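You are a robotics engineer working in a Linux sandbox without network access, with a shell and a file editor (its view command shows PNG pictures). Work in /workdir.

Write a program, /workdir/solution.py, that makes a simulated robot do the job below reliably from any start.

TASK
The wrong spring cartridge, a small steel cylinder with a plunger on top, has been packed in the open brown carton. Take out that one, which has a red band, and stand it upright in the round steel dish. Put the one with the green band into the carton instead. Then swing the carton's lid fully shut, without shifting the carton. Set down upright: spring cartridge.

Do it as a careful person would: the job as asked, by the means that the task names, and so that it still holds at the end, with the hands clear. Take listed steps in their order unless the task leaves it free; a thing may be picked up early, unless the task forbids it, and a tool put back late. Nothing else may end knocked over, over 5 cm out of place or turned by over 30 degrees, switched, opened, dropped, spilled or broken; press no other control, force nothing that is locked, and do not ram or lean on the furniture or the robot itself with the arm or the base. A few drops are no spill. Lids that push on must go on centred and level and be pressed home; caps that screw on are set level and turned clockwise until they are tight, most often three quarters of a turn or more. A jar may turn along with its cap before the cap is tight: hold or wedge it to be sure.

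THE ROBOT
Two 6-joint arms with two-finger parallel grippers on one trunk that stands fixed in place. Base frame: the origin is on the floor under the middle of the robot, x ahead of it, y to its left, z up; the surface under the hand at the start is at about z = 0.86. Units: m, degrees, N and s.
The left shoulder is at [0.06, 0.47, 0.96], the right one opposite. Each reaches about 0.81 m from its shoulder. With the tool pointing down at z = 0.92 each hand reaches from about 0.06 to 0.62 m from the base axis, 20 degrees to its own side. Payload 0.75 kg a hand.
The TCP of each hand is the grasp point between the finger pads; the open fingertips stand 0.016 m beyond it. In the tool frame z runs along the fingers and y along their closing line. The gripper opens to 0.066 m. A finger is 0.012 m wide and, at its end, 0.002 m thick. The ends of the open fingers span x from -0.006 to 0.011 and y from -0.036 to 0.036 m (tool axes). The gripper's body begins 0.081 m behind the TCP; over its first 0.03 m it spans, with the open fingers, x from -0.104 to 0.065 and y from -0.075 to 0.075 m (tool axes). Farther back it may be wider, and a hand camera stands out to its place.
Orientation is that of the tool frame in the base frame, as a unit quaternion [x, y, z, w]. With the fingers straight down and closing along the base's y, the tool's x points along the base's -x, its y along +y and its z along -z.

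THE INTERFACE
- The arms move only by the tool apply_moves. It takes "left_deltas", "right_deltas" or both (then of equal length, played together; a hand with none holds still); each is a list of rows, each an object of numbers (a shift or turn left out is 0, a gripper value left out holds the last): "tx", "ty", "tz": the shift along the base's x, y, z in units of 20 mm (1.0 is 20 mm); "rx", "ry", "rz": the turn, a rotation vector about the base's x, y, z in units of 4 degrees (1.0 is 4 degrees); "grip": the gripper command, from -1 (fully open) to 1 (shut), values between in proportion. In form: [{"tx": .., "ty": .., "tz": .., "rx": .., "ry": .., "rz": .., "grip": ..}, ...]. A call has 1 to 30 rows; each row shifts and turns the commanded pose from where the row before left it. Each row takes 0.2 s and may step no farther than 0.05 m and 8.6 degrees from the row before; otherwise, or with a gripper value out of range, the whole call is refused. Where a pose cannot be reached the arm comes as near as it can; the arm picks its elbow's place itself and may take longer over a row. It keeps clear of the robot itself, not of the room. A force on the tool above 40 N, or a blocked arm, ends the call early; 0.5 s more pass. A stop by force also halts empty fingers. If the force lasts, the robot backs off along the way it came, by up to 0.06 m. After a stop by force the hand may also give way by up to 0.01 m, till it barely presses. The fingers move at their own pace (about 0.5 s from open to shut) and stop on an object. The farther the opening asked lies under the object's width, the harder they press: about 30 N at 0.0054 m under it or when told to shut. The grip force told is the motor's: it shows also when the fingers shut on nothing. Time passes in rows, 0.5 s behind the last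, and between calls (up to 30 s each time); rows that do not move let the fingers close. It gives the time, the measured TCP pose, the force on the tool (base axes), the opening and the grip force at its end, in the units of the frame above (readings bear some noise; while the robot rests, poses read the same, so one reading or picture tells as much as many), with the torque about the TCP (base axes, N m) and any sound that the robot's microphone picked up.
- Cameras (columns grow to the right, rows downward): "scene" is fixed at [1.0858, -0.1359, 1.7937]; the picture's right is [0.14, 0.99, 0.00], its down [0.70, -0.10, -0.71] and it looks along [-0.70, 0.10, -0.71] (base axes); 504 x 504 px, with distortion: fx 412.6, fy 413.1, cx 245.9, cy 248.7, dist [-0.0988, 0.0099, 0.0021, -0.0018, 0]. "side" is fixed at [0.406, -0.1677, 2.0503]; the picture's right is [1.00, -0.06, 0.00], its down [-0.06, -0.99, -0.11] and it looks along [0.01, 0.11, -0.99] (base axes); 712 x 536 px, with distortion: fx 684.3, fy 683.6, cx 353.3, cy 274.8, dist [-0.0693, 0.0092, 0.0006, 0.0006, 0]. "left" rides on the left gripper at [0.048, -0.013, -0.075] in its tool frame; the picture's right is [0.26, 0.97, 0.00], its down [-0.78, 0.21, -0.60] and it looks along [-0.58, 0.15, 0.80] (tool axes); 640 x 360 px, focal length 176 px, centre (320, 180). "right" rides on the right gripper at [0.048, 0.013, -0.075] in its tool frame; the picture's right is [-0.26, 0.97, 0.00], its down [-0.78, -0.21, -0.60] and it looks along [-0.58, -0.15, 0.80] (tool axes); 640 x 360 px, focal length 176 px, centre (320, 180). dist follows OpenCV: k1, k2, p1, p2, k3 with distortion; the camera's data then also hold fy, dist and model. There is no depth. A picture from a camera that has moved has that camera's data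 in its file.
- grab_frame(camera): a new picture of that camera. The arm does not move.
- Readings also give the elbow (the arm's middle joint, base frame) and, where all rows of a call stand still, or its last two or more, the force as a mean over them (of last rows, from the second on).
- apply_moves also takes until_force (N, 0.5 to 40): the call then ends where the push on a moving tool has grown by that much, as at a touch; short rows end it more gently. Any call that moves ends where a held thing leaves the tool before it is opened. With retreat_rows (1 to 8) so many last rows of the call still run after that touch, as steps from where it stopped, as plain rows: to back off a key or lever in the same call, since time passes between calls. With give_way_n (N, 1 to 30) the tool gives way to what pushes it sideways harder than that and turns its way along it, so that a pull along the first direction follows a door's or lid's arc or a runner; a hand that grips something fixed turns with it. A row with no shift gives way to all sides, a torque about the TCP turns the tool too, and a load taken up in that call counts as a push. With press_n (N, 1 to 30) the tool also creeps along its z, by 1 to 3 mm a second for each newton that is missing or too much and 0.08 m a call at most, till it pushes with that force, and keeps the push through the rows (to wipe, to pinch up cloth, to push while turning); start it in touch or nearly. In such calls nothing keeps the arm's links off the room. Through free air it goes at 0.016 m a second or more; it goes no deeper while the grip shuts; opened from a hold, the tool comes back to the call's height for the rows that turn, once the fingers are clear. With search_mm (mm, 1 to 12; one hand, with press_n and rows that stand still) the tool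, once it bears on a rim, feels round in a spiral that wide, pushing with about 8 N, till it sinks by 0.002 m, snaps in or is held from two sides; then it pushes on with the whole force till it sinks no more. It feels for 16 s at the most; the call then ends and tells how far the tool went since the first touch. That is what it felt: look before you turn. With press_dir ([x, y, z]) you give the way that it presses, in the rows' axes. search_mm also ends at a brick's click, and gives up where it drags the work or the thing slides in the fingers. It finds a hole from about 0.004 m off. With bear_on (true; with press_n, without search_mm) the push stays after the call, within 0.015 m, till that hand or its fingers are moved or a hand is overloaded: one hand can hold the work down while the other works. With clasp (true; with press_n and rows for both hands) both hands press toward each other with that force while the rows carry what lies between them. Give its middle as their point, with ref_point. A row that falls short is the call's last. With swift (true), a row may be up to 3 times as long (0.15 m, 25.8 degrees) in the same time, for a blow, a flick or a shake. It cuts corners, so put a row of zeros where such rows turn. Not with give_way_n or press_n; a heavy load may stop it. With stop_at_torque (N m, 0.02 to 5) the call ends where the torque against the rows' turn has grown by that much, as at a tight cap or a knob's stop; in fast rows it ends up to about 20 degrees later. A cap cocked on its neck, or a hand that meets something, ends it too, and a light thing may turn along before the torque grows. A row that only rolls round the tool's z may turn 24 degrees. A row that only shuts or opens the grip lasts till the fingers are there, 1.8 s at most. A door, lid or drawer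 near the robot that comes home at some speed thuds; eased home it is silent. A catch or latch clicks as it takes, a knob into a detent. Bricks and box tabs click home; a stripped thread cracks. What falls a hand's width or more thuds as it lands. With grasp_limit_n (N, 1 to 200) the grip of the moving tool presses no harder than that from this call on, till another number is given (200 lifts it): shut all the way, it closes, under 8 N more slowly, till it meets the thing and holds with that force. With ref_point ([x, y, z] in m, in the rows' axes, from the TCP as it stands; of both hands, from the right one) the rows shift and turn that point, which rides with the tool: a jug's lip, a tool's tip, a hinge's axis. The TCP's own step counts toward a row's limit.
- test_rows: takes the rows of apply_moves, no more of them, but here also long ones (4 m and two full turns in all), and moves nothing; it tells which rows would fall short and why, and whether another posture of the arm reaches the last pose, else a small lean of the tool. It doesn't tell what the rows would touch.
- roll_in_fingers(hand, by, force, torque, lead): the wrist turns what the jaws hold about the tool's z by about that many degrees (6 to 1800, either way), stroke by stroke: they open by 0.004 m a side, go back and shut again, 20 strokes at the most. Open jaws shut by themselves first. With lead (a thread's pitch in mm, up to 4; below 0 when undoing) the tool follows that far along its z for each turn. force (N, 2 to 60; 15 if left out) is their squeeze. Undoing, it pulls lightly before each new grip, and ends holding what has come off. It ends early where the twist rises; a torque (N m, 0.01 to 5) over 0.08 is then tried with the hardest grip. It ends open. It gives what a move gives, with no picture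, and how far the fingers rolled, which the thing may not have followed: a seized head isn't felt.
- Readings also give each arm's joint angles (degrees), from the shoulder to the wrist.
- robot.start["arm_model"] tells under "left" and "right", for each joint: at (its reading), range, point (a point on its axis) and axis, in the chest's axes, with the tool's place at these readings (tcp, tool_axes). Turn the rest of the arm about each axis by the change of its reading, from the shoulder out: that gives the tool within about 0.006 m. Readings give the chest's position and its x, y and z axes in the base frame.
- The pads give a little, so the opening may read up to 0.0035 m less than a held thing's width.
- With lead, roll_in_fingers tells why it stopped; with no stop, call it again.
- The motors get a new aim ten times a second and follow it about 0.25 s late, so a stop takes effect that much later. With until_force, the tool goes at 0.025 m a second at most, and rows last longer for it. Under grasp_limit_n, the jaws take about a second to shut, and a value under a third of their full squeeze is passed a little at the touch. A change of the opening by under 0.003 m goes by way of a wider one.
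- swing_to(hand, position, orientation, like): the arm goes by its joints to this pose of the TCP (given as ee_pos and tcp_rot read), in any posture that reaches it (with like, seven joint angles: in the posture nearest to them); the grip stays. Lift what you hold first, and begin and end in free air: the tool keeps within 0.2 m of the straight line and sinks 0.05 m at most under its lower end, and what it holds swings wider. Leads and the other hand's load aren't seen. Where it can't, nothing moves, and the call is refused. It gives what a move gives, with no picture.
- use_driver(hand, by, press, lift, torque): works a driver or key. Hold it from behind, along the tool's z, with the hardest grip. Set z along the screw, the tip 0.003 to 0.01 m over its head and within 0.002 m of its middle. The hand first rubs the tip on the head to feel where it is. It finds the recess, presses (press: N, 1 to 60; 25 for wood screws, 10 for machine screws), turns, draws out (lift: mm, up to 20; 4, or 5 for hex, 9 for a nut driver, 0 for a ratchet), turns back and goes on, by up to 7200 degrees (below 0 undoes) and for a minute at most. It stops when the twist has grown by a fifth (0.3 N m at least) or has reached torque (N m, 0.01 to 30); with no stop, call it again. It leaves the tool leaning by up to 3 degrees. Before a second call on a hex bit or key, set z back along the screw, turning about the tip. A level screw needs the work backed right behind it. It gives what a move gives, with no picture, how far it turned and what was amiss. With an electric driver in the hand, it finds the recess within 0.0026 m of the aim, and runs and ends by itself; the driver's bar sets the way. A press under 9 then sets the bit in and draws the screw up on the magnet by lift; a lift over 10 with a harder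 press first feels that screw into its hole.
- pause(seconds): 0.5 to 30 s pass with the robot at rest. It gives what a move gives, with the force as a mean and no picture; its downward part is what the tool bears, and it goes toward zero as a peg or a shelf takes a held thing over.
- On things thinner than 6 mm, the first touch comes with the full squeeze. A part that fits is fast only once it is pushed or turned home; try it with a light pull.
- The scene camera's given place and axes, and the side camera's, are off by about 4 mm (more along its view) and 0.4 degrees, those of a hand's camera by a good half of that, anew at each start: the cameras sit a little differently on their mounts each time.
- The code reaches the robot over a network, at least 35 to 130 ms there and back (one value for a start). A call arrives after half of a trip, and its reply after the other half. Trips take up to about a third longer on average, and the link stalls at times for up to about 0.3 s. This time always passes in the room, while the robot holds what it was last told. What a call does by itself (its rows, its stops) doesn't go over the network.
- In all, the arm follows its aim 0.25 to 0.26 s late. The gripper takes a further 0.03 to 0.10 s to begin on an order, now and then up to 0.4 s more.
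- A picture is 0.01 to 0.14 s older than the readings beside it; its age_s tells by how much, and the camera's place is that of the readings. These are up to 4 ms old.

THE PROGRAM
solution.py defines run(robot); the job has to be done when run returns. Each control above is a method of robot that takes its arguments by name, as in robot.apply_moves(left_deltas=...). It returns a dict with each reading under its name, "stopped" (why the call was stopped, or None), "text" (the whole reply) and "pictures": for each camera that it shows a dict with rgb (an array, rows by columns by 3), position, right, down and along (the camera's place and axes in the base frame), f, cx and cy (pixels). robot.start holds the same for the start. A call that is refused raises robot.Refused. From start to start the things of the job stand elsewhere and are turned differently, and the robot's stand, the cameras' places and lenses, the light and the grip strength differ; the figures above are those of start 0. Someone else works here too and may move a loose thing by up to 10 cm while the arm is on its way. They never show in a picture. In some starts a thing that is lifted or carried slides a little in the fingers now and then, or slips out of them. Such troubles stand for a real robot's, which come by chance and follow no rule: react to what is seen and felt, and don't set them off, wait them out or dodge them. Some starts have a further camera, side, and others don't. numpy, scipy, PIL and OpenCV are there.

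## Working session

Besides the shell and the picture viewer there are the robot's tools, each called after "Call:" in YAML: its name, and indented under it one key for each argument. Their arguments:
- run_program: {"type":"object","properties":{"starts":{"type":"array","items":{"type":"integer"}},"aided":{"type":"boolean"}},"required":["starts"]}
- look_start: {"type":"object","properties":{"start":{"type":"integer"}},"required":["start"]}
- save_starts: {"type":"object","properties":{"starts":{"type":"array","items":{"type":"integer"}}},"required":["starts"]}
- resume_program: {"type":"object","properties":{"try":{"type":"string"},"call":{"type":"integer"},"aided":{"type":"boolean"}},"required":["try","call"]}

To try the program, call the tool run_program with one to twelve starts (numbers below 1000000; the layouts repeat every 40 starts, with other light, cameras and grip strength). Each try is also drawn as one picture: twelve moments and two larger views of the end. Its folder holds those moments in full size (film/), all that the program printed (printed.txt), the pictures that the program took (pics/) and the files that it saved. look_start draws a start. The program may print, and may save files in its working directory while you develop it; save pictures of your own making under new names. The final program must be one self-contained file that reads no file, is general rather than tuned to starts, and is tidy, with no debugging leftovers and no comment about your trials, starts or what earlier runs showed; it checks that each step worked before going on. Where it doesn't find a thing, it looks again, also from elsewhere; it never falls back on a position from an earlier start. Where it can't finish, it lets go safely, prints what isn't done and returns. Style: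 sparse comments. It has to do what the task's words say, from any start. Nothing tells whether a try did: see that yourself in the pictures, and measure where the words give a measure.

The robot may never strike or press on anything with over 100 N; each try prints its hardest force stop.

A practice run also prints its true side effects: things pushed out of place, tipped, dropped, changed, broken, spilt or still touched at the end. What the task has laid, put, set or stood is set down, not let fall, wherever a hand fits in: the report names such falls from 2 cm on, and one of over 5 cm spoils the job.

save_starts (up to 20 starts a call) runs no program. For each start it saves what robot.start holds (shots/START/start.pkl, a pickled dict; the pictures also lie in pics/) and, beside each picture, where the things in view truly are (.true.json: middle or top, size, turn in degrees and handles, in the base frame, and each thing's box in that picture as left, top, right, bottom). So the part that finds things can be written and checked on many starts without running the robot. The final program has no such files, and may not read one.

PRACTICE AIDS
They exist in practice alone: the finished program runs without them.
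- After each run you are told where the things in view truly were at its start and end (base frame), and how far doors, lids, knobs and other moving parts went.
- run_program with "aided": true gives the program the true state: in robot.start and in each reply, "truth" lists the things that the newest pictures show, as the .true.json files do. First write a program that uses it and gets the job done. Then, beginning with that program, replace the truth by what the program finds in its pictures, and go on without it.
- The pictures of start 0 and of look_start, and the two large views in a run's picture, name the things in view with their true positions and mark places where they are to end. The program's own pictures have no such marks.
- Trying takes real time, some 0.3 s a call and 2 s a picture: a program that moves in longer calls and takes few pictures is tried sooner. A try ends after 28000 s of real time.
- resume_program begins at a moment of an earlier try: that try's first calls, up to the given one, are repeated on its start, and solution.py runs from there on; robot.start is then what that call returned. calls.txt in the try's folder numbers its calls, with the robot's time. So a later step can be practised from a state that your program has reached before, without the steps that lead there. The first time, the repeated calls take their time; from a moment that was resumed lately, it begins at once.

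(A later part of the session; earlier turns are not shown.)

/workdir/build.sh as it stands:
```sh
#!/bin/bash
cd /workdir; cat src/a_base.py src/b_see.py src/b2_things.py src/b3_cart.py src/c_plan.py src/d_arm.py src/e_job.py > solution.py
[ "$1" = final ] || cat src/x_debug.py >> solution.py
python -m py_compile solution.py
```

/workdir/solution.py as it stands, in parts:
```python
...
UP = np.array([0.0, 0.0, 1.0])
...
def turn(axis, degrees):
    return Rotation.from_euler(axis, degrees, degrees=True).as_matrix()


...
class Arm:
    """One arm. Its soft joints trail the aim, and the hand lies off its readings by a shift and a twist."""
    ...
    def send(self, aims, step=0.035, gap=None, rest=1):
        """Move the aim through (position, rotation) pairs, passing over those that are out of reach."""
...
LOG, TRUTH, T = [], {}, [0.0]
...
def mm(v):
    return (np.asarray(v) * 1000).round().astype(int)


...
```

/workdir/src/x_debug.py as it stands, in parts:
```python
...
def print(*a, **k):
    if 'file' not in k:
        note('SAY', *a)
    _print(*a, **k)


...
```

```bash
cd /workdir && python br.py 46_646 87 275 | grep -v "  hand\|  route\|grasp left" | cut -c1-170
```

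```text
  87.2 #14 call 56 right {[([445, -1, 875], 95), ([282, -134, 873], 0)], [421, -332], [449, -44, 2.0], 109.8}
  87.2    at [ 388 -106 1025] want [ 390 -108 1026][48 32  0] dz 1 E [ 0.6  0.8 -4. ] gap 0.046
  87.2    spots [[449, -2]]
  87.2    cart [435 -18 888] moved [-13  27   9] axis [-15. -16.  53.] fit 0.32 red -0.01
  87.2    cart [443   3 876] moved [-6  5 -3] axis [-50.  26.  -6.] fit 0.59 red 0.54
  87.2 found red [443   3 875] [-9.  5. -1.] 0.59
  87.2    grasp right 0.0 -66 [443  -3 883][-38  -8  18]
  87.2    grasp right 0.0 -58 [443  -3 883][-38  -8  18]
  87.2    grasp right 0.0 -2 [440   2 884][75 33  5]
  87.2    grasp right 0.0 -2 [440   2 884][75 33  5]
  87.2 choose ('r', 'body', 'lay', np.int64(-2))
  87.2 BEGIN pick
  93.5 grip 0.057 0.057 [ 390 -106 1023]
  93.5    grasp right 0.0 -2 [440   2 884][75 33  5]
  93.5    way [440   2 884][75 33  5] [ 439   -1 1034][75 33  5] [19 20 20 20 20 20 20 20 20 20 20]
  96.5 #15 call 60 right {[([445, -1, 875], 95), ([282, -134, 873], 0)], [421, -332], [449, -44, 2.0], 109.8}
  96.5    at [ 440   -1 1035] want [ 439   -1 1034][75 33  5] dz -2 E [ 0.2  1.4 -2.6] gap 0.057
  96.5    cart [440   2 870] moved [-3 -1 -6] axis [-53.  21.  -3.] fit 0.69 red 0.55
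  96.5    grasp right 0.0 0 [435  -1 884][75 32  2]
  96.5    way [435  -1 884][75 32  2] [ 435   -1 1034][75 32  2] [20 20 20 20 20 20 20 20 20 20 20]
 108.5 #16 call 70 right {[([445, -1, 875], 95), ([282, -134, 873], 0)], [421, -332], [449, -44, 2.0], 109.8}
 108.5    at [435  -2 981] want [435  -1 974][75 32  2] dz -1 E [-0.8  2.8 -1.6] gap 0.057
 108.5    cart [443   4 876] moved [4 3 1] axis [-52.  24.  -4.] fit 0.76 red 0.67
 113.1 #17 call 74 right {[([445, -1, 875], 95), ([282, -134, 873], 0)], [421, -332], [449, -44, 2.0], 109.8}
 113.1    at [439   4 929] want [439   3 929][75 32  2] dz 0 E [-1.   2.3 -2.6] gap 0.057
 113.1    cart [443   4 876] moved [0 0 1] axis [-51.  25.  -5.] fit 0.76 red 0.62
 117.6 #18 call 78 right {[([445, -1, 875], 95), ([282, -134, 873], 0)], [421, -332], [449, -44, 2.0], 109.8}
 117.6    at [441   2 883] want [439   2 884][75 32  2] dz -1 E [-0.9  2.  -3. ] gap 0.057
 117.6    cart [443   5 875] moved [0 1 0] axis [-51.  24.  -6.] fit 0.77 red 0.45
 120.0    !! None ['heard: click, click']
 120.0 grip 0 0.0315 [442   2 882]
 120.0 BEGIN put
 120.0    drop lay -6 [ 284 -285  878][-83  58   0]
 120.0    drop stand -51 [ 295 -233  882][-23  58   0]
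 120.0    drop lay -6 [ 284 -285  878][-83  58   0]
 120.0    drop lay -6 [ 284 -285  878][-83  58   0]
 120.0    way [ 284 -285  878][-83  58   0] [ 334 -285 1058][-73  58   0] [12 20 20 20 20 20 20 20 20 20 20 20 20]
 120.0    way [439   3 884][75 32  2] [ 439    0 1049][80 32  2] [16 20 20 20 20 20 20 20 20 20 20 20]
 141.5 #19 call 93 right {[([336, -291, 1056], 96), ([282, -134, 873], 0)], [421, -332], [449, -44, 2.0], 109.9}
 141.5    at [ 331 -284 1059] want [ 334 -285 1058][-73  58   0] dz -1 E [-1.1  2.7 -2.3] gap 0.0313
 141.5    cart [ 328 -294 1053] moved [-5 -4  0] axis [ 18. -54.  -7.] fit 0.42 red 0.0
 141.5    cart [ 330 -291 1053] moved [-3 -1  8] axis [ 11. -55.  -7.] fit 0.34 red 0.0
 141.5    cart [ 333 -291 1028] moved [ 1 -1 -9] axis [ 11. -55.  -7.] fit 0.23 red 0.0
 141.5    drop lay -5 [ 288 -371  877][-73  59   0]
 141.5    way [ 288 -371  877][-73  59   0] [ 338 -371 1057][-73  59   0] [10 20 20 20 20 20 20 20 20 20 20 20 20]
 147.3 #20 call 97 right {[([342, -378, 968], 95), ([282, -134, 873], 0)], [421, -332], [449, -44, 2.0], 109.9}
 147.3    at [ 336 -371  971] want [ 338 -371  967][-73  59   0] dz -1 E [-1.1  2.7 -2.3] gap 0.0313
 147.3    cart [ 333 -382  965] moved [ 0 -1  0] axis [ 18. -54.  -7.] fit 0.43 red 0.0
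 147.3    cart [ 332 -382  965] moved [-1 -1  8] axis [ 17. -54.  -8.] fit 0.41 red 0.0
 147.3    cart [ 333 -387  963] moved [ 0 -6 13] axis [ 15. -53. -14.] fit 0.34 red -0.01
 152.2 #21 call 101 right {[([294, -376, 920], 95), ([282, -134, 873], 0)], [421, -332], [449, -44, 2.0], 109.9}
 152.2    at [ 287 -368  923] want [ 288 -369  922][-73  59   0] dz -1 E [-1.1  2.7 -2.3] gap 0.0311
 152.2    cart [ 284 -380  917] moved [ 0 -1  0] axis [ 18. -54.  -7.] fit 0.43 red 0.0
 152.2    cart [ 290 -386  914] moved [ 5 -7  4] axis [ 15. -54.  -8.] fit 0.38 red 0.0
 152.2    cart [ 284 -381  913] moved [ 0 -2 11] axis [ 14. -53. -15.] fit 0.33 red 0.0
 155.1 #22 call 104 right {[([295, -377, 890], 95), ([282, -134, 873], 0)], [421, -332], [449, -44, 2.0], 109.9}
 155.1    at [ 288 -369  893] want [ 288 -369  893][-73  59   0] dz -1 E [-1.1  2.7 -2.3] gap 0.0311
 155.1    cart [ 285 -381  887] moved [ 0 -1  0] axis [ 16. -54.  -5.] fit 0.43 red 0.0
 155.1    cart [ 285 -382  887] moved [ 0 -2  7] axis [ 18. -54.  -6.] fit 0.43 red 0.0
 155.1    cart [ 282 -380  884] moved [-3  0 13] axis [  7. -54. -16.] fit 0.36 red 0.0
 162.5 touch -1 load ([-1, -6, 12], 154)
 163.7 grip 0.046 0.046 [ 290 -370  875]
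 163.7 SAY ROUND 0 True tries 1 time 89 lay [449, -44, 2.0] 109.9 [([298, -375, 874], 95), ([282, -134, 873], 0)]
 163.7 BEGIN survey
 163.7    way [ 288 -368  888][-73  59   0] [ 288 -368 1023][-73  59   0] [20 20 20 20 20 20 20 20 20 20]
 170.2 #23 call 114 scene {[([293, -468, 1150], 111), ([282, -134, 873], 0)], [421, -332], [449, -44, 2.0], 109.9}
 170.2 #24 call 115 side {[([293, -468, 1150], 111), ([282, -134, 873], 0)], [421, -332], [449, -44, 2.0], 109.9}
 170.2 carton [453 -50] [  1.6 108. ] 0.71
 170.2 dish [ 426 -339] 0.8
 174.6 #25 call 117 right {[([210, -405, 1012], 106), ([282, -134, 873], 0)], [421, -332], [449, -44, 2.0], 109.9}
 174.6    at [ 209 -406 1022] want [ 211 -404 1023][24 32  0] dz -1 E [-1.1  2.7 -2.3] gap 0.046
 174.6    spots []
 174.6    cart [ 301 -354  890] moved [11 15 14] axis [27. 49. -9.] fit 0.09 red 0.0
 174.6    spots [[286, -140], [550, 16]]
 179.4 #26 call 120 right {[([237, -210, 1014], 107), ([282, -134, 873], 0)], [421, -332], [449, -44, 2.0], 109.9}
 179.4    at [ 236 -209 1023] want [ 237 -211 1023][56 32  0] dz -1 E [-1.1  2.7 -2.3] gap 0.046
 179.4    spots [[272, -139]]
 179.4    cart [ 279 -133  876] moved [-7  7  0] axis [ 0.  1. 57.] fit 0.62 red -0.26
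 179.4    cart [ 278 -134  877] moved [6 5 1] axis [ 0.  0. 57.] fit 0.62 red -0.26
 185.6 #27 call 123 right {[([490, -45, 1014], 107), ([282, -134, 873], 0)], [421, -332], [449, -44, 2.0], 109.9}
 185.6    at [ 489  -45 1023] want [ 489  -44 1023][45 32  0] dz -1 E [-1.1  2.7 -2.3] gap 0.046
 185.6    spots [[563, 38]]
 185.6    cart [559  28 891] moved [ 9 12 12] axis [ 40. -40. -10.] fit 0.11 red 0.0
 185.6    cart [577  53 904] moved [14 15 25] axis [ 36.  39. -21.] fit 0.26 red 0.01
 191.2 #28 call 125 right {[([347, -364, 1022], 106), ([282, -134, 873], 0)], [421, -332], [449, -44, 2.0], 109.9}
 191.2    at [ 345 -365 1034] want [ 345 -368 1037][20 32  0] dz 1 E [ 0.1  0.5 -2.8] gap 0.046
 191.2    spots []
 191.2    cart [ 440 -352  900] moved [ 13 -13  10] axis [41. 39. -8.] fit 0.19 red -0.0
 191.2    cart [ 472 -318  903] moved [11 10 13] axis [ -1.  55. -16.] fit 0.06 red -0.0
 191.2    cart [ 430 -286  881] moved [-18  15  -9] axis [56.  3. -9.] fit 0.22 red 0.0
 191.2    cart [ 411 -288  888] moved [-7  6 -2] axis [54. 14. -9.] fit 0.23 red 0.0
 191.2    cart [ 397 -295  900] moved [ 3 18 10] axis [ 52.  19. -13.] fit 0.21 red 0.0
 191.2    cart [ 388 -361  880] moved [ -6 -18 -10] axis [-30.  48.  -7.] fit 0.08 red 0.0
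 191.2    cart [ 424 -373  899] moved [  6 -11   9] axis [ 54.  14. -12.] fit 0.18 red 0.0
 191.2    cart [ 463 -378  896] moved [ 15 -22   6] axis [38. 41. -8.] fit 0.21 red -0.0
 199.1 #29 call 128 right {[([399, -101, 1019], 108), ([282, -134, 873], 0)], [421, -332], [449, -44, 2.0], 109.9}
 199.1    at [ 398 -101 1027] want [ 396 -102 1026][48 32  0] dz -2 E [ 1.4  0.8 -2.8] gap 0.046
 199.1    spots []
 199.1    cart [483 -26 904] moved [29 13 25] axis [ 5. 57. -4.] fit 0.07 red 0.0
 202.4 #30 call 130 right {[([341, -116, 1038], 116), ([282, -134, 873], 0)], [421, -332], [449, -44, 2.0], 109.9}
 202.4    at [ 340 -111 1045] want [ 341 -109 1045][50 12 -6] dz -2 E [ 0.1  1.2 -3. ] gap 0.046
 202.4    spots [[487, -24]]
 202.4    cart [ 386 -120  871] moved [ 11 -23  -8] axis [ 4. 57.  3.] fit 0.14 red -0.01
 202.4    cart [474  -4 881] moved [-12  20   2] axis [-1. 57. -3.] fit 0.31 red 0.22
 207.5 #31 call 133 right {[([443, -30, 958], 104), ([282, -134, 873], 0)], [421, -332], [449, -44, 2.0], 109.9}
 207.5    at [442 -30 975] want [442 -30 975][38 28  0] dz 7 E [-3.6  0.3 -5. ] gap 0.046
 207.5    spots []
 207.5    cart [488   2 888] moved [9 4 9] axis [ 53.  18. -13.] fit 0.2 red 0.0
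 207.5    way [442 -30 975][38 28  0] [ 442  -30 1035][38 28  0] [20 20 20 20 20]
 216.1 #32 call 139 right {[([323, -81, 1011], 105), ([282, -134, 873], 0)], [421, -332], [449, -44, 2.0], 109.9}
 216.1    at [ 323  -80 1020] want [ 324  -79 1026][56 32  0] dz -1 E [-2.5  1.3 -3. ] gap 0.046
 216.1    spots []
 216.1    cart [389 -20 876] moved [ 17 -13  -3] axis [ 17.  53. -11.] fit 0.19 red -0.0
 220.8 #33 call 142 right {[([456, -120, 1014], 104), ([282, -134, 873], 0)], [421, -332], [449, -44, 2.0], 109.9}
 220.8    at [ 454 -120 1026] want [ 453 -120 1026][18 32  0] dz 3 E [-3.4  2.7 -5.6] gap 0.046
 220.8    spots [[550, 13]]
 220.8    cart [ 549 -100  890] moved [14 -7 11] axis [ 56.  -7. -10.] fit 0.2 red 0.0
 220.8    cart [526  13 853] moved [-25   0 -26] axis [ 50.  22. -14.] fit 0.2 red -0.0
 225.7 #34 call 145 right {[([483, -24, 961], 99), ([282, -134, 873], 0)], [421, -332], [449, -44, 2.0], 109.9}
 225.7    at [481 -26 973] want [483 -28 974][15 32  6] dz 3 E [-3.4  2.7 -5.6] gap 0.046
 225.7    spots []
 225.7    cart [516  20 873] moved [-16  23  -6] axis [ 50.  22. -15.] fit 0.21 red -0.0
 225.7    way [483 -28 974][15 32  6] [ 483  -28 1034][15 32  6] [20 20 20 20 20]
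 233.2 #35 call 149 right {[([233, -100, 1015], 107), ([282, -134, 873], 0)], [421, -332], [449, -44, 2.0], 109.9}
 233.2    at [ 231  -98 1023] want [ 234  -98 1023][65 32  0] dz -2 E [-0.2  1.  -3.1] gap 0.046
 233.2    spots [[286, -127]]
 233.2    cart [293 -13 893] moved [23  7 17] axis [ 17.  53. -13.] fit 0.16 red 0.0
 233.2    cart [ 282 -129  877] moved [-4 -2  1] axis [-1. -1. 57.] fit 0.74 red -0.21
 237.5 #36 call 151 right {[([221, -241, 1012], 108), ([282, -134, 873], 0)], [421, -332], [449, -44, 2.0], 109.9}
 237.5    at [ 220 -240 1021] want [ 221 -241 1023][55 32  0] dz -2 E [-0.2  1.  -3.1] gap 0.046
 237.5    spots [[277, -139]]
 237.5    cart [ 274 -144  890] moved [ 4 26 14] axis [-12. -17.  53.] fit 0.38 red 0.01
 237.5    cart [ 283 -132  879] moved [6 7 3] axis [-3. -5. 57.] fit 0.56 red -0.23
 241.2 #37 call 153 right {[([201, -368, 1014], 107), ([282, -134, 873], 0)], [421, -332], [449, -44, 2.0], 109.9}
 241.2    at [ 199 -368 1023] want [ 200 -370 1023][35 32  0] dz -2 E [-0.2  1.  -3.1] gap 0.046
 241.2    spots []
 241.2    cart [ 286 -304  893] moved [16 16 17] axis [26. 50. -8.] fit 0.06 red -0.0
 244.5 #38 call 155 right {[([187, -470, 1016], 108), ([282, -134, 873], 0)], [421, -332], [449, -44, 2.0], 109.9}
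 244.5    at [ 185 -471 1026] want [ 184 -470 1023][ 0 32  0] dz -2 E [-0.2  1.  -3.1] gap 0.046
 244.5    spots [[370, -535]]
 244.5    cart [ 272 -474  874] moved [ 2 -3 -2] axis [-51. -24.  -7.] fit 0.07 red -0.0
 244.5    cart [ 381 -528  881] moved [11  7  5] axis [ 51. -15. -20.] fit 0.38 red 0.0
 249.6 #39 call 157 right {[([384, -486, 962], 109), ([282, -134, 873], 0)], [421, -332], [449, -44, 2.0], 109.9}
 249.6    at [ 381 -484  968] want [ 385 -485  972][-80  28   0] dz -2 E [-0.2  1.  -3.1] gap 0.046
 249.6    spots [[391, -644]]
 249.6    cart [ 406 -547  905] moved [ 13 -16  29] axis [-49. -29.   7.] fit 0.35 red 0.68
 249.6    cart [ 399 -644  878] moved [9 0 2] axis [  3. -56.  -7.] fit 0.43 red 0.0
 249.6    way [ 385 -485  972][-80  28   0] [ 385 -485 1032][-80  28   0] [20 20 20 20 20]
 258.8 #40 call 161 right {[([362, -676, 963], 108), ([282, -134, 873], 0)], [421, -332], [449, -44, 2.0], 109.9}
 258.8    at [ 362 -682  970] want [ 365 -684  973][42 28  0] dz -2 E [-0.2  1.  -3.1] gap 0.046
 258.8    spots [[446, -709], [371, -703], [497, -706]]
 258.8    cart [ 418 -649  886] moved [17  4 10] axis [ 43.  28. -25.] fit 0.31 red 0.0
 258.8    cart [ 448 -689  869] moved [ 1 20 -7] axis [-57.   1.   4.] fit 0.25 red 0.0
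 258.8    cart [ 382 -691  876] moved [10 12  0] axis [-57.   3.   1.] fit 0.29 red -0.09
 258.8    cart [ 482 -686  859] moved [-16  20 -17] axis [-57.  -1.   5.] fit 0.17 red -0.0
 258.8    way [ 365 -684  973][42 28  0] [ 365 -684 1033][42 28  0] [20 20 20 20 20]
 268.5 #41 call 166 right {[([430, -701, 996], 107), ([282, -134, 873], 0)], [421, -332], [449, -44, 2.0], 109.9}
 268.5    at [ 431 -705 1004] want [ 431 -704 1003][95 28  0] dz -2 E [-0.2  1.  -3.1] gap 0.046
 268.5    spots [[517, -708], [472, -564]]
 268.5    cart [ 438 -662  857] moved [ 12 -19 -19] axis [57.  1. -2.] fit 0.2 red -0.0
 268.5    cart [ 526 -705  887] moved [ 9  4 11] axis [55. 13. -6.] fit 0.23 red 0.01
 268.5    cart [ 448 -570  862] moved [-24  -5 -14] axis [  8.  52. -23.] fit 0.36 red 0.0
 268.5    way [ 431 -704 1003][95 28  0] [ 431 -704 1033][85 28  0] [20 20 20]
 271.9    !! None ['heard: thud']
```

```bash
cd /workdir && ls runs/046_start640 runs/046_start640/film; python br.py 46_640 385 405 | cut -c1-170; grep -n "^27[0-9] \|^26[5-9] " runs/046_start640/moves.txt | cut -c1-200; cat mh.py
```

```text
runs/046_start640:
calls.txt
film
film.png
log.pkl
moves.txt
pics
printed.txt
solution.py
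trace.txt

runs/046_start640/film:
00_0s.png
01_29s.png
02_53s.png
03_89s.png
04_129s.png
05_173s.png
06_241s.png
07_289s.png
08_387s.png
09_499s.png
10_527s.png
11_591s.png
 385.2 #46 call 265 right {[([426, -44, 875], 95), ([364, -324, 873], 0)], [494, -302], [474, -87, -3.0], 118.8}
 385.2    at [429 -39 929] want [429 -38 929][93 31 13] dz -5 E [-1.5 -0.  -2.3] gap 0.057
 385.2    hand [-2  4 -1] [-1.6 -0.3  0.2] 0.83
 385.2    cart [427 -46 873] moved [ 1 -1 -2] axis [ -0. -57.  -4.] fit 0.59 red 0.67
 392.6 #47 call 272 right {[([426, -52, 875], 95), ([364, -324, 873], 0)], [494, -302], [474, -95, -3.0], 123.1}
 392.6    at [428 -47 886] want [429 -49 884][88 31 11] dz -5 E [-3.1 -0.4 -2.1] gap 0.0567
 392.6    hand [-1  4 -1] [-1.1  0.5  0.6] 0.66
 392.6    cart [428 -56 875] moved [ 1 -9  0] axis [  0. -57.  -2.] fit 0.69 red 0.61
 397.5 #48 call 277 right {[([430, -64, 875], 95), ([364, -324, 873], 0)], [494, -302], [477, -108, -3.0], 123.8}
 397.5    at [432 -60 885] want [430 -58 884][88 31 11] dz -6 E [-4.2  0.1 -1.5] gap 0.0559
 397.5    hand [-6  6 -1] [-1.4 -0.4  1.5] 0.61
 397.5    cart [432 -69 874] moved [  4 -13  -1] axis [  3. -57.  -4.] fit 0.69 red 0.58
 401.4 #49 call 281 right {[([432, -76, 875], 95), ([364, -324, 873], 0)], [494, -302], [481, -118, -1.0], 125.6}
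 401.4    at [434 -71 885] want [434 -71 884][88 31 11] dz -6 E [-5.6 -0.4 -0.1] gap 0.0564
 401.4    hand [-5  3 -2] [-1.5 -0.3  1.2] 0.68
 401.4    cart [436 -80 873] moved [  3 -12  -2] axis [  5. -57.  -2.] fit 0.71 red 0.62
 404.9 grip 0 0.0267 [443 -91 882]
 404.9 BEGIN put
 404.9    drop lay -3 [ 341 -244  882][99 22  0]
 404.9    drop lay -3 [ 341 -244  882][99 22  0]
 404.9    way [ 341 -244  882][99 22  0] [ 391 -244 1062][99 22  0] [20 20 20 20 20 20 20 20 20 20 20 20 20]
 404.9    way [437 -83 884][88 31 11] [ 438  -71 1049][88 22 13] [-9  6 14 20 20 20 20 20 20 20 20 20]

219:266 387.3 right 3 [428 -38 920] 0.057 0.0 [3.8, 3.0, 6.2] [37.8, 41.6, 0.0, 60.6, 37.0, 74.7, -70.6] None {'parts': [([426, -44, 875], 95), ([364, -324, 873], 0)], 'dish': [494, -302], 'carton': [
220:267 388.5 right 3 [429 -37 904] 0.057 0.1 [4.2, 3.9, 6.3] [37.7, 42.5, 0.0, 62.2, 37.6, 72.4, -72.7] None {'parts': [([426, -44, 875], 95), ([364, -324, 873], 0)], 'dish': [494, -302], 'carton': [
221:268 389.7 right 3 [428 -42 892] 0.057 0.1 [17.7, 16.5, 7.7] [37.6, 38.9, 0.0, 71.7, 40.0, 63.1, -73.8] None {'parts': [([426, -46, 875], 95), ([364, -324, 873], 0)], 'dish': [494, -302], 'carton':
222:269 390.7 right 2 [427 -46 892] 0.0567 0.2 [14.5, 15.8, 9.9] [37.6, 38.2, 0.0, 72.4, 39.0, 62.8, -72.6] None {'parts': [([426, -51, 875], 95), ([364, -324, 873], 0)], 'dish': [494, -302], 'carton'
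223:270 391.6 right 2 [428 -47 891] 0.0567 0.1 [5.6, 10.3, 8.5] [37.6, 38.2, 0.0, 72.5, 38.7, 62.8, -72.6] None {'parts': [([426, -51, 875], 95), ([364, -324, 873], 0)], 'dish': [494, -302], 'carton':
224:271 392.6 right 2 [428 -47 891] 0.0567 0.1 [-0.8, 7.8, 8.3] [37.6, 38.2, 0.0, 72.5, 38.7, 62.9, -72.6] None {'parts': [([426, -52, 875], 95), ([364, -324, 873], 0)], 'dish': [494, -302], 'carton':
225:273 394.6 right 2 [431 -60 891] 0.0567 0.1 [14.1, 17.2, 13.1] [36.1, 37.1, 0.0, 74.6, 39.4, 62.7, -74.1] None {'parts': [([429, -64, 875], 95), ([364, -324, 873], 0)], 'dish': [494, -302], 'carton
226:274 395.6 right 2 [432 -60 891] 0.0564 0.1 [10.4, 12.0, 13.0] [36.0, 37.0, 0.0, 74.9, 40.0, 62.5, -74.5] None {'parts': [([429, -64, 875], 95), ([364, -324, 873], 0)], 'dish': [494, -302], 'carton
227:275 396.5 right 2 [432 -60 891] 0.0562 0.1 [11.1, 11.2, 14.5] [36.0, 37.0, 0.0, 75.0, 40.0, 62.4, -74.5] None {'parts': [([430, -64, 875], 95), ([364, -324, 873], 0)], 'dish': [494, -302], 'carton
228:276 397.5 right 2 [432 -60 891] 0.0559 0.1 [9.7, 8.1, 15.8] [36.1, 36.6, 0.0, 75.6, 40.0, 61.5, -74.6] None {'parts': [([430, -64, 875], 95), ([364, -324, 873], 0)], 'dish': [494, -302], 'carton':
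229:278 399.4 right 2 [432 -65 891] 0.0567 0.1 [14.0, 16.9, 14.5] [35.0, 35.8, 0.0, 77.8, 42.6, 60.6, -77.9] None {'parts': [([431, -69, 875], 95), ([364, -324, 873], 0)], 'dish': [494, -302], 'carton
230:279 400.4 right 2 [434 -69 891] 0.0564 0.0 [11.3, 16.0, 13.0] [34.6, 35.6, 0.0, 78.3, 42.7, 60.6, -77.6] None {'parts': [([432, -73, 875], 95), ([364, -324, 873], 0)], 'dish': [494, -302], 'carton
import sys,glob,cv2,numpy as np
d=glob.glob(f'/workdir/runs/{sys.argv[1]}')[0];a,b=map(int,sys.argv[2:4]);ims=[]
for f in sorted(glob.glob(d+'/pics/*.png')):
    n=int(f.split('/')[-1].split('_')[0])
    if a<=n<=b and f.endswith(('right.png','left.png')):
        im=cv2.imread(f)[20:220,220:420];im=((im/255)**0.7*255).astype(np.uint8)
        cv2.putText(im,f.split('/')[-1][:5],(3,15),0,0.5,(0,0,255),2);ims.append(im)
while len(ims)%8: ims.append(0*ims[0])
cv2.imwrite('/workdir/v/a.png',np.vstack([np.hstack(ims[i:i+8]) for i in range(0,len(ims),8)]))
```

```bash
cd /workdir && python br.py 46_648 489 600 | grep -v "  hand\|  route\|grasp left\|spots" | cut -c1-170 | head -70; awk '$2>515 && $2<580' runs/046_start648/moves.txt | cut -c1-140
```

```text
 489.2 #64 call 333 right {[([327, -177, 872], 95), ([416, -164, 873], 0)], [435, -354], [493, -53, 1.0], 111.0}
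 489.2    at [ 270 -237 1021] want [ 270 -238 1023][48 32  0] dz 3 E [ 2.5  3.6 -4.4] gap 0.0465
 489.2    cart [ 330 -176  875] moved [ 2 -2 -1] axis [-56.   4.  -8.] fit 0.58 red 0.49
 489.2 found red [ 331 -174  873] [-10.   1.  -1.] 0.58
 489.2    grasp right 0.0 -2 [ 326 -174  880][-4 49  0]
 489.2    grasp right 0.0 4 [ 327 -174  881][-4 44  0]
 489.2    grasp right 0.0 4 [ 327 -174  881][-4 44  0]
 489.2 choose ('r', 'body', 'stand', np.int64(4))
 489.2 BEGIN pick
 494.0 grip 0.046 0.0465 [ 269 -237 1020]
 494.0    grasp right 0.0 4 [ 327 -174  881][-4 44  0]
 494.0    way [ 327 -174  881][-4 44  0] [ 327 -174 1031][-4 44  0] [16 20 20 20 20 20 20 20 20 20 20]
 497.6 #65 call 337 right {[([327, -177, 872], 95), ([416, -164, 873], 0)], [435, -354], [493, -53, 1.0], 111.0}
 497.6    at [ 327 -175 1032] want [ 327 -174 1031][-4 44  0] dz 3 E [ 2.5  3.6 -4.4] gap 0.0465
 497.6    cart [ 367 -152  884] moved [35 22 11] axis [-57.  -0.  -4.] fit 0.05 red 0.0
 497.6    grasp right 0.0 4 [ 327 -174  881][-4 45  0]
 497.6    way [ 327 -174  881][-4 45  0] [ 327 -174 1031][-4 45  0] [16 20 20 20 20 20 20 20 20 20 20]
 501.5 #66 call 340 right {[([327, -177, 872], 95), ([416, -164, 873], 0)], [435, -354], [493, -53, 1.0], 111.0}
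 501.5    at [ 328 -175  969] want [ 327 -174  971][-4 45  0] dz 3 E [ 2.5  3.6 -4.4] gap 0.0465
 501.5    cart [ 325 -161  882] moved [-6 14  9] axis [-57.   3.  -4.] fit 0.63 red 0.64
 503.3 #67 call 342 right {[([327, -177, 872], 95), ([416, -164, 873], 0)], [435, -354], [493, -53, 1.0], 111.0}
 503.3    at [ 326 -161  923] want [ 323 -160  925][-4 45  0] dz -3 E [ 2.5  3.6 -4.4] gap 0.0465
 503.3    cart [ 324 -158  876] moved [-4  2  4] axis [-57.   2.  -5.] fit 0.64 red 0.67
 506.1 #68 call 345 right {[([327, -177, 872], 95), ([416, -164, 873], 0)], [435, -354], [493, -53, 1.0], 111.0}
 506.1    at [ 320 -157  881] want [ 320 -158  880][-4 45  0] dz -6 E [ 2.5  3.6 -4.4] gap 0.0465
 506.1    cart [ 324 -156  872] moved [-1  2  0] axis [-57.   2.  -5.] fit 0.67 red 0.37
 507.9 grip 0 0.0286 [ 319 -157  881]
 507.9    way [ 319 -156  880][-4 45  0] [ 394 -156 1060][-4 45  0] [15 20 20 20 20 20 20 20 20 20 20 20 20]
 530.4    reach off 36 [  2   0 -36] [ 574   21 1045][44 48  0]
 535.1    reach off 16 [  0   0 -16] [ 574   21 1015][44 48  0]
 536.4    !! None ['heard: thud']
 536.4 grip 0.046 0.0456 [ 573   23 1000]
 536.4 DROP
 536.4 BEGIN survey
 540.7    reach off 32 [  0   0 -32] [ 565   13 1030][44 48  0]
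 545.6 #69 call 373 scene {[([584, 0, 875], 95), ([416, -164, 873], 0)], [435, -354], [495, -51, 1.0], 111.4}
 545.6 #70 call 374 side {[([584, 0, 875], 95), ([416, -164, 873], 0)], [435, -354], [495, -51, 1.0], 111.4}
 545.6 carton [494 -47] [  0.9 110. ] 0.73
 545.6 dish [ 434 -353] 0.86
 554.9    reach off 11 [ -1   0 -11] [ 447  -95 1026][44 32  0]
 554.9 #71 call 379 right {[([584, 0, 875], 95), ([416, -164, 873], 0)], [435, -354], [495, -51, 1.0], 111.4}
 554.9    at [ 447  -95 1015] want [ 447  -95 1026][44 32  0] dz -6 E [ 2.5  3.6 -4.4] gap 0.0456
 554.9    cart [527 -26 899] moved [18 10 20] axis [ 0. 57. -6.] fit 0.07 red 0.0
 554.9    cart [603   5 871] moved [ 3 -6 -8] axis [-15.  55.  -4.] fit 0.39 red 0.33
 562.0    reach off 18 [ -1   1 -18] [541 -32 962][31 40  0]
 562.0 #72 call 384 right {[([584, 0, 875], 95), ([416, -164, 873], 0)], [435, -354], [495, -51, 1.0], 111.4}
 562.0    at [540 -32 944] want [541 -32 962][31 40  0] dz 2 E [ 3.5  2.4 -8.4] gap 0.0456
 562.0    cart [585  13 875] moved [-13  11  -4] axis [-6. 56. -6.] fit 0.67 red 0.64
 562.0 found red [585  13 875] [-1. 10. -1.] 0.67
 562.0    grasp right 0.0 -160 [579  11 883][109  16 -35]
 562.0    grasp right 0.0 -146 [574  10 883][ 95  30 -31]
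 562.0    grasp right 0.0 -26 [576  12 882][ 76  50 -20]
 562.0    grasp right 0.0 -26 [576  12 882][ 76  50 -20]
 562.0 choose ('r', 'body', 'lay', np.int64(-26))
 562.0 BEGIN pick
 568.2 grip 0.057 0.0566 [541 -32 943]
 568.2    grasp right 0.0 -26 [576  12 882][ 76  50 -20]
 568.2    way [576  12 882][ 76  50 -20] [ 560  -15 1032][ 71  44 -20] [ 3  6  8 16 20 20 20 20 20 20 20]
 568.2    way [541 -32 962][31 40  0] [ 541  -32 1022][31 40  0] [20 20 20 20 20]
 572.8    reach off 9 [ 0  0 -9] [541 -32 977][31 40  0]
 577.2    reach off 14 [  2  -1 -14] [541 -32 992][31 40  0]
 583.0    reach off 18 [ -1   1 -18] [ 541  -32 1022][31 40  0]
 588.6    reach off 20 [  0  -1 -20] [ 560  -15 1032][ 71  44 -20]
 588.6 #73 call 403 right {[([584, 0, 875], 95), ([416, -164, 873], 0)], [435, -354], [495, -51, 1.0], 111.4}
 588.6    at [ 560  -15 1012] want [ 560  -15 1032][ 71  44 -20] dz -1 E [ 4.2  1.4 -6.5] gap 0.0566
 588.6    cart [611   7 869] moved [26 -6 -6] axis [-0. 57. -0.] fit 0.5 red 0.45
 588.6    grasp right 0.0 -12 [582  11 883][ 77  47 -18]
 588.6    way [582  11 883][ 77  47 -18] [ 570  -30 1033][ 72  41 -20] [ 6 13 20 20 20 20 20 20 20 20 20]
 594.7    reach off 21 [  1  -1 -21] [ 570  -30 1033][ 72  41 -20]

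352 516.1 right 3 [ 345 -156  990] 0.0286 25.5 [1.9, -0.1, -10.3] [67.0, 3.8, 0.0, 112.6, -55.6, 58.0, 94.3] None {'parts': [([350, -173, 97
353 517.5 right 4 [ 368 -156 1011] 0.0286 24.7 [-3.1, -2.0, -7.2] [63.7, 3.6, 0.0, 108.5, -54.1, 57.6, 88.8] None {'parts': [([373, -172, 99
354 519.0 right 4 [ 394 -157 1031] 0.0286 24.9 [-8.8, -10.9, -1.6] [59.9, 3.7, 0.0, 104.6, -52.7, 56.0, 83.8] None {'parts': [([398, -172, 1
355 520.0 right 2 [ 394 -156 1026] 0.0286 24.6 [-5.8, -12.6, -4.6] [59.9, 4.6, 0.0, 104.3, -52.6, 56.4, 83.2] None {'parts': [([399, -172, 1
356 521.0 right 2 [ 394 -155 1034] 0.0286 25.5 [-6.3, -10.7, -6.7] [59.9, 4.6, 0.0, 102.3, -50.8, 58.1, 80.3] None {'parts': [([399, -169, 1
357 522.3 right 3 [ 396 -155 1043] 0.0286 25.2 [-0.2, 1.1, -9.9] [59.1, 4.6, 0.0, 99.6, -47.2, 59.8, 74.6] None {'parts': [([400, -168, 1025
358 523.5 right 3 [ 396 -156 1065] 0.0286 24.7 [1.6, -0.4, -8.5] [59.6, 3.3, 0.0, 97.8, -48.1, 61.8, 75.2] None {'parts': [([400, -169, 1047
359 526.3 right 10 [ 573   22 1038] 0.0288 24.6 [-13.2, -10.1, -2.9] [43.2, 55.5, 0.0, 16.2, 2.4, 61.7, -7.7] None {'parts': [([580, 18, 103
360 527.6 right 3 [ 578   22 1020] 0.0288 25.2 [25.0, 22.6, 1.9] [43.3, 54.2, 0.0, 22.1, 1.0, 57.4, -7.2] None {'parts': [([586, 16, 1013], 
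361 528.8 right 3 [ 577   21 1036] 0.0288 24.9 [29.8, 27.0, 5.5] [43.4, 50.8, 0.0, 26.8, 0.7, 53.9, -6.9] None {'parts': [([585, 16, 1030], 
362 530.4 right 2 [ 576   21 1016] 0.0288 24.9 [28.4, 26.1, 4.2] [43.4, 50.5, 0.0, 30.6, 0.8, 51.8, -6.8] None {'parts': [([584, 15, 1010], 
363 532.0 right 4 [573  21 988] 0.0286 24.9 [25.6, 22.2, 2.1] [43.5, 46.7, 0.0, 44.0, 1.0, 40.3, -7.1] None {'parts': [([583, 14, 982], 100)
364 533.0 right 2 [573  21 990] 0.0286 24.6 [-7.9, -8.5, -8.8] [43.6, 46.7, 0.0, 43.6, 0.9, 40.8, -6.9] None {'parts': [([582, 14, 984], 100
365 534.1 right 2 [573  20 997] 0.0286 24.6 [-12.4, -13.4, -8.7] [43.6, 46.6, 0.0, 42.3, 0.7, 42.2, -6.8] None {'parts': [([582, 14, 991], 1
366 535.1 right 2 [ 573   22 1006] 0.0286 25.2 [-18.4, -18.6, -7.8] [43.6, 46.7, 0.0, 41.0, 0.6, 42.7, -6.7] None {'parts': [([583, 15, 999]
367 536.4 right 3 [ 573   23 1006] 0.0456 0.1 [-12.2, -11.4, -3.9] [43.6, 46.7, 0.0, 41.0, 1.3, 42.7, -7.4] None {'parts': [([584, 0, 875], 
368 537.6 right 3 [ 565   15 1001] 0.0456 0.0 [-1.1, -1.2, -7.7] [43.7, 44.9, 0.0, 44.1, 0.7, 43.9, -6.7] None {'parts': [([584, 0, 875], 95
369 538.7 right 2 [ 564   14 1002] 0.0456 0.0 [25.5, 24.5, 3.0] [43.7, 43.1, 0.0, 47.9, 0.8, 40.0, -6.7] None {'parts': [([584, 0, 875], 95)
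370 539.7 right 2 [ 564   13 1003] 0.0456 0.1 [-4.3, -2.4, -8.0] [43.6, 43.1, 0.0, 47.7, 1.0, 40.5, -7.0] None {'parts': [([584, 0, 875], 95
371 540.7 right 2 [ 565   13 1005] 0.0456 0.1 [-5.5, -4.1, -7.9] [43.5, 43.1, 0.0, 47.4, 0.9, 40.7, -7.1] None {'parts': [([584, 0, 875], 95
372 545.6 right 21 [ 310 -467 1132] 0.0456 0.0 [6.8, 1.7, -0.6] [1.9, -18.3, 0.0, 95.3, -1.6, 104.2, -3.4] None {'parts': [([584, 0, 875], 9
375 551.3 right 16 [ 448  -98 1006] 0.0456 0.0 [-11.9, -13.1, -3.3] [43.9, 17.1, 0.0, 82.1, -0.3, 52.0, -5.9] None {'parts': [([584, 0, 875]
376 552.8 right 4 [ 449  -91 1011] 0.0456 0.0 [1.1, 0.7, -7.8] [44.7, 17.1, 0.0, 81.8, -1.9, 50.5, -4.6] None {'parts': [([584, 0, 875], 95)
377 553.8 right 2 [ 449  -92 1022] 0.0456 0.1 [14.2, 14.6, 2.3] [44.8, 15.0, 0.0, 83.9, -2.1, 47.6, -4.3] None {'parts': [([584, 0, 875], 95
378 554.9 right 2 [ 447  -95 1021] 0.0456 0.0 [7.8, 8.4, -3.7] [44.7, 14.7, 0.0, 84.1, -2.1, 48.2, -4.1] None {'parts': [([584, 0, 875], 95)
380 558.5 right 7 [543 -36 933] 0.0456 0.1 [-15.8, -17.1, -0.9] [43.1, 40.0, 0.0, 60.9, -5.7, 43.7, 4.1] None {'parts': [([584, 0, 875], 95)
381 559.9 right 4 [544 -30 935] 0.0456 0.1 [20.5, 20.1, -0.4] [44.3, 40.0, 0.0, 61.5, -9.9, 41.2, 8.2] None {'parts': [([584, 0, 875], 95), 
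382 560.9 right 2 [540 -31 942] 0.0456 0.3 [19.3, 20.4, -0.6] [44.3, 37.8, 0.0, 65.0, -9.9, 37.9, 8.5] None {'parts': [([584, 0, 875], 95), 
383 562.0 right 2 [540 -32 942] 0.0456 0.1 [10.5, 10.5, -3.9] [44.3, 37.7, 0.0, 65.1, -10.2, 37.9, 9.0] None {'parts': [([584, 0, 875], 95),
385 568.2 right 3 [541 -32 945] 0.0566 0.0 [11.9, 11.9, -2.3] [44.3, 37.5, 0.0, 65.0, -10.2, 38.1, 9.0] None {'parts': [([584, 0, 875], 95),
386 569.7 right 3 [542 -34 962] 0.0566 0.1 [-3.4, -5.5, -7.6] [44.6, 37.5, 0.0, 61.0, -11.6, 43.7, 11.2] None {'parts': [([584, 0, 875], 95)
387 570.8 right 2 [542 -32 967] 0.0566 0.1 [-7.7, -7.7, -6.6] [44.6, 37.4, 0.0, 60.4, -10.8, 44.0, 10.6] None {'parts': [([584, 0, 875], 95)
388 571.8 right 2 [542 -32 969] 0.0566 0.1 [-8.3, -9.7, -6.3] [44.6, 37.4, 0.0, 59.9, -11.0, 44.7, 10.5] None {'parts': [([584, 0, 875], 95)
389 572.8 right 2 [542 -32 969] 0.0566 0.1 [5.1, 3.8, -1.8] [44.6, 37.4, 0.0, 59.9, -11.0, 44.7, 10.5] None {'parts': [([584, 0, 875], 95), 
390 574.1 right 3 [540 -32 979] 0.0566 0.0 [-5.6, -6.4, -7.0] [44.6, 37.4, 0.0, 57.6, -9.9, 47.8, 9.1] None {'parts': [([584, 0, 875], 95), 
391 575.1 right 2 [541 -31 981] 0.0566 0.1 [7.9, 8.8, 0.7] [44.6, 37.4, 0.0, 57.6, -10.0, 47.2, 9.7] None {'parts': [([584, 0, 875], 95), ([
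392 576.1 right 2 [543 -32 981] 0.0566 0.0 [17.4, 18.2, 4.0] [44.5, 37.3, 0.0, 57.8, -10.2, 46.8, 9.7] None {'parts': [([584, 0, 875], 95), 
393 577.2 right 2 [543 -33 979] 0.0566 0.1 [18.1, 18.2, 1.3] [44.4, 37.3, 0.0, 58.0, -10.5, 46.8, 9.7] None {'parts': [([584, 0, 875], 95), 
394 578.4 right 3 [544 -31 999] 0.0566 0.1 [-22.3, -19.9, -7.8] [43.9, 40.2, 0.0, 47.7, -6.6, 57.2, 5.7] None {'parts': [([584, 0, 875], 95)
395 579.9 right 4 [546 -33 999] 0.0566 0.0 [24.9, 23.7, 4.7] [44.3, 39.7, 0.0, 49.0, -9.0, 55.9, 7.7] None {'parts': [([584, 0, 875], 95), (
```

```bash
cd /workdir && awk '$2>158 && $2<171' runs/046_start646/moves.txt | cut -c1-160; ls runs/046_start646/pics | sed -n 18,34p | tr '\n' ' '; python - <<'E'
import cv2,glob,numpy as np
fs=sorted(glob.glob('/workdir/runs/046_start646/pics/*right.png'))
sel=[f for f in fs if int(f.split('/')[-1].split('_')[0]) in (19,20,23,26,27,28)]
print(sel)
ims=[cv2.resize(((cv2.imread(f)[40:200,230:410]/255)**0.7*255).astype(np.uint8),None,fx=2,fy=2,interpolation=cv2.INTER_CUBIC) for f in sel[:4]]
cv2.imwrite('/workdir/v/a.png',np.hstack(ims))
E
```

```text
106 158.3 right 2 [ 289 -370  881] 0.0311 33.0 [1.6, 2.3, 5.4] [57.1, 15.9, 0.0, 129.5, -44.1, 81.9, 155.8] None {'parts': [([296, -377, 878], 94), ([282, -134,
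107 159.4 right 2 [ 289 -369  879] 0.0311 33.2 [1.7, 1.6, 6.0] [57.1, 16.4, 0.0, 129.5, -44.1, 81.6, 156.2] None {'parts': [([296, -377, 876], 94), ([282, -134,
108 160.4 right 2 [ 289 -369  877] 0.0311 33.0 [0.2, 1.4, 8.1] [57.1, 16.6, 0.0, 129.6, -44.1, 81.4, 156.4] None {'parts': [([296, -377, 874], 94), ([282, -134,
109 161.4 right 2 [ 289 -370  877] 0.0311 33.1 [-1.5, 2.0, 14.7] [57.2, 16.8, 0.0, 129.6, -44.4, 81.4, 156.4] None {'parts': [([296, -377, 874], 94), ([282, -13
110 162.5 right 2 [ 290 -370  877] 0.0311 32.7 [-1.7, 2.9, 20.6] [57.2, 16.9, 0.0, 129.7, -44.7, 81.4, 156.7] None {'parts': [([297, -377, 874], 94), ([282, -13
111 163.7 right 3 [ 290 -370  876] 0.046 0.0 [0.3, 1.2, 15.1] [57.3, 17.3, 0.0, 129.8, -45.0, 81.3, 157.0] None {'parts': [([298, -375, 874], 95), ([282, -134, 
112 166.5 right 11 [ 285 -367 1018] 0.046 0.0 [0.8, 0.5, -9.3] [58.1, -1.6, 0.0, 120.5, -44.5, 103.4, 136.5] None {'parts': [([292, -372, 1015], 95), ([282, -13
113 170.2 right 15 [ 296 -470 1158] 0.046 0.0 [-8.3, 1.9, -11.4] [-1.1, -21.9, 0.0, 93.1, 1.2, 106.4, -3.0] None {'parts': [([293, -468, 1150], 111), ([282, -13
008_right.png 011_right.json 011_right.png 014_right.json 014_right.png 020_right.json 020_right.png 023_right.json 023_right.png 027_right.json 027_right.png 034_right.json 034_right.png 040_right.json 040_right.png 064_scene.json 064_scene.png ['/workdir/runs/046_start646/pics/020_right.png', '/workdir/runs/046_start646/pics/023_right.png', '/workdir/runs/046_start646/pics/027_right.png']
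```

View /workdir/v/a.png

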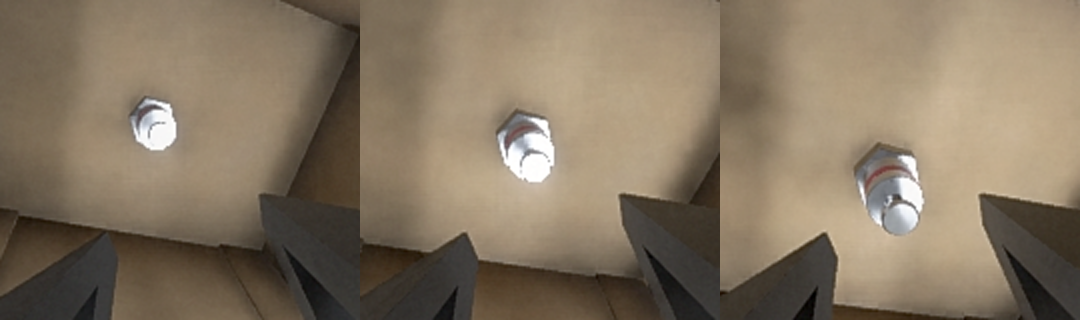

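```bash
cd /workdir && ls runs/046_start646/pics | grep right.png | tr '\n' ' '; python - <<'E'
import cv2,glob,numpy as np
fs=sorted(glob.glob('/workdir/runs/046_start646/pics/*right.png'))
n=lambda f:int(f.split('/')[-1].split('_')[0])
sel=[f for f in fs if 85<n(f)<150][:8]
ims=[cv2.resize(((cv2.imread(f)[70:200,245:395]/255)**0.7*255).astype(np.uint8),None,fx=2,fy=2,interpolation=cv2.INTER_CUBIC) for f in sel]
ims+=[0*ims[0]]*(8-len(ims))
cv2.imwrite('/workdir/v/a.png',np.vstack([np.hstack(ims[:4]),np.hstack(ims[4:])]))
E
```

```text
000_right.png 008_right.png 011_right.png 014_right.png 020_right.png 023_right.png 027_right.png 034_right.png 040_right.png 069_right.png 074_right.png 086_right.png 091_right.png 096_right.png 114_right.png 118_right.png 123_right.png 126_right.png 141_right.png 145_right.png 148_right.png 151_right.png 154_right.png 157_right.png 160_right.png 167_right.png 170_right.png 173_right.png 178_right.png 180_right.png 182_right.png 185_right.png 187_right.png 192_right.png 198_right.png 203_right.png 208_right.png 211_right.png 217_right.png 222_right.png 228_right.png 237_right.png 243_right.png 251_right.png 255_right.png 261_right.png 263_right.png 268_right.png 269_right.png 274_right.png 277_right.png 287_right.png 291_right.png 302_right.png 305_right.png 306_right.png 318_right.png 321_right.png 322_right.png 333_right.png 336_right.png 338_right.png 339_right.png 
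```

View /workdir/v/a.png

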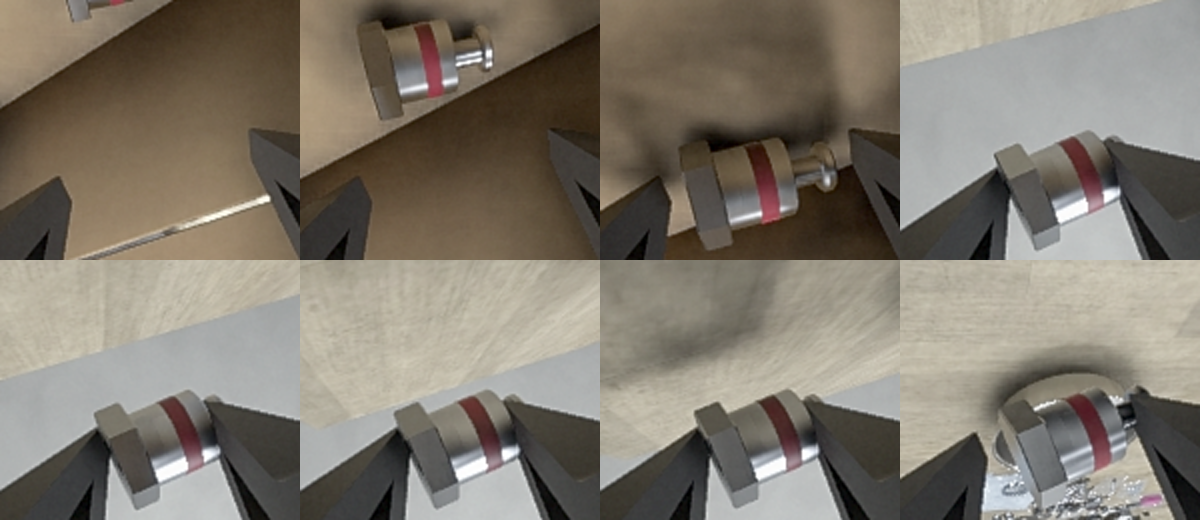

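```bash
cd /workdir && ./build.sh && cat >> solution.py <<'E'


def _run(robot):
    arm = Arm(robot, 'right')
    def up_down(name):
        a = arm.aim
        arm.send([(a[0] + 0.035 * UP, a[1])], rest=2)
        robot.grab_frame(camera='right')
        print(name, mm(arm.position), TRUTH['parts'])
        arm.send([a], rest=2)
        return TRUTH['parts'][0][0][2] < 880
    arm.aim = (arm.aim[0] + 0.002 * UP, arm.aim[1])
    for name, ax, ang in (('none', 'x', 0), ('x12', 'x', 12), ('z15', 'z', 15), ('y15', 'y', 15), ('x20', 'x', 20)):
        if ang: arm.send([(arm.aim[0], arm.aim[1] * Rotation.from_matrix(turn(ax, a))) for a in (-ang, ang, 0)])
        if up_down(name): break
E
```

```text
(no output)
```

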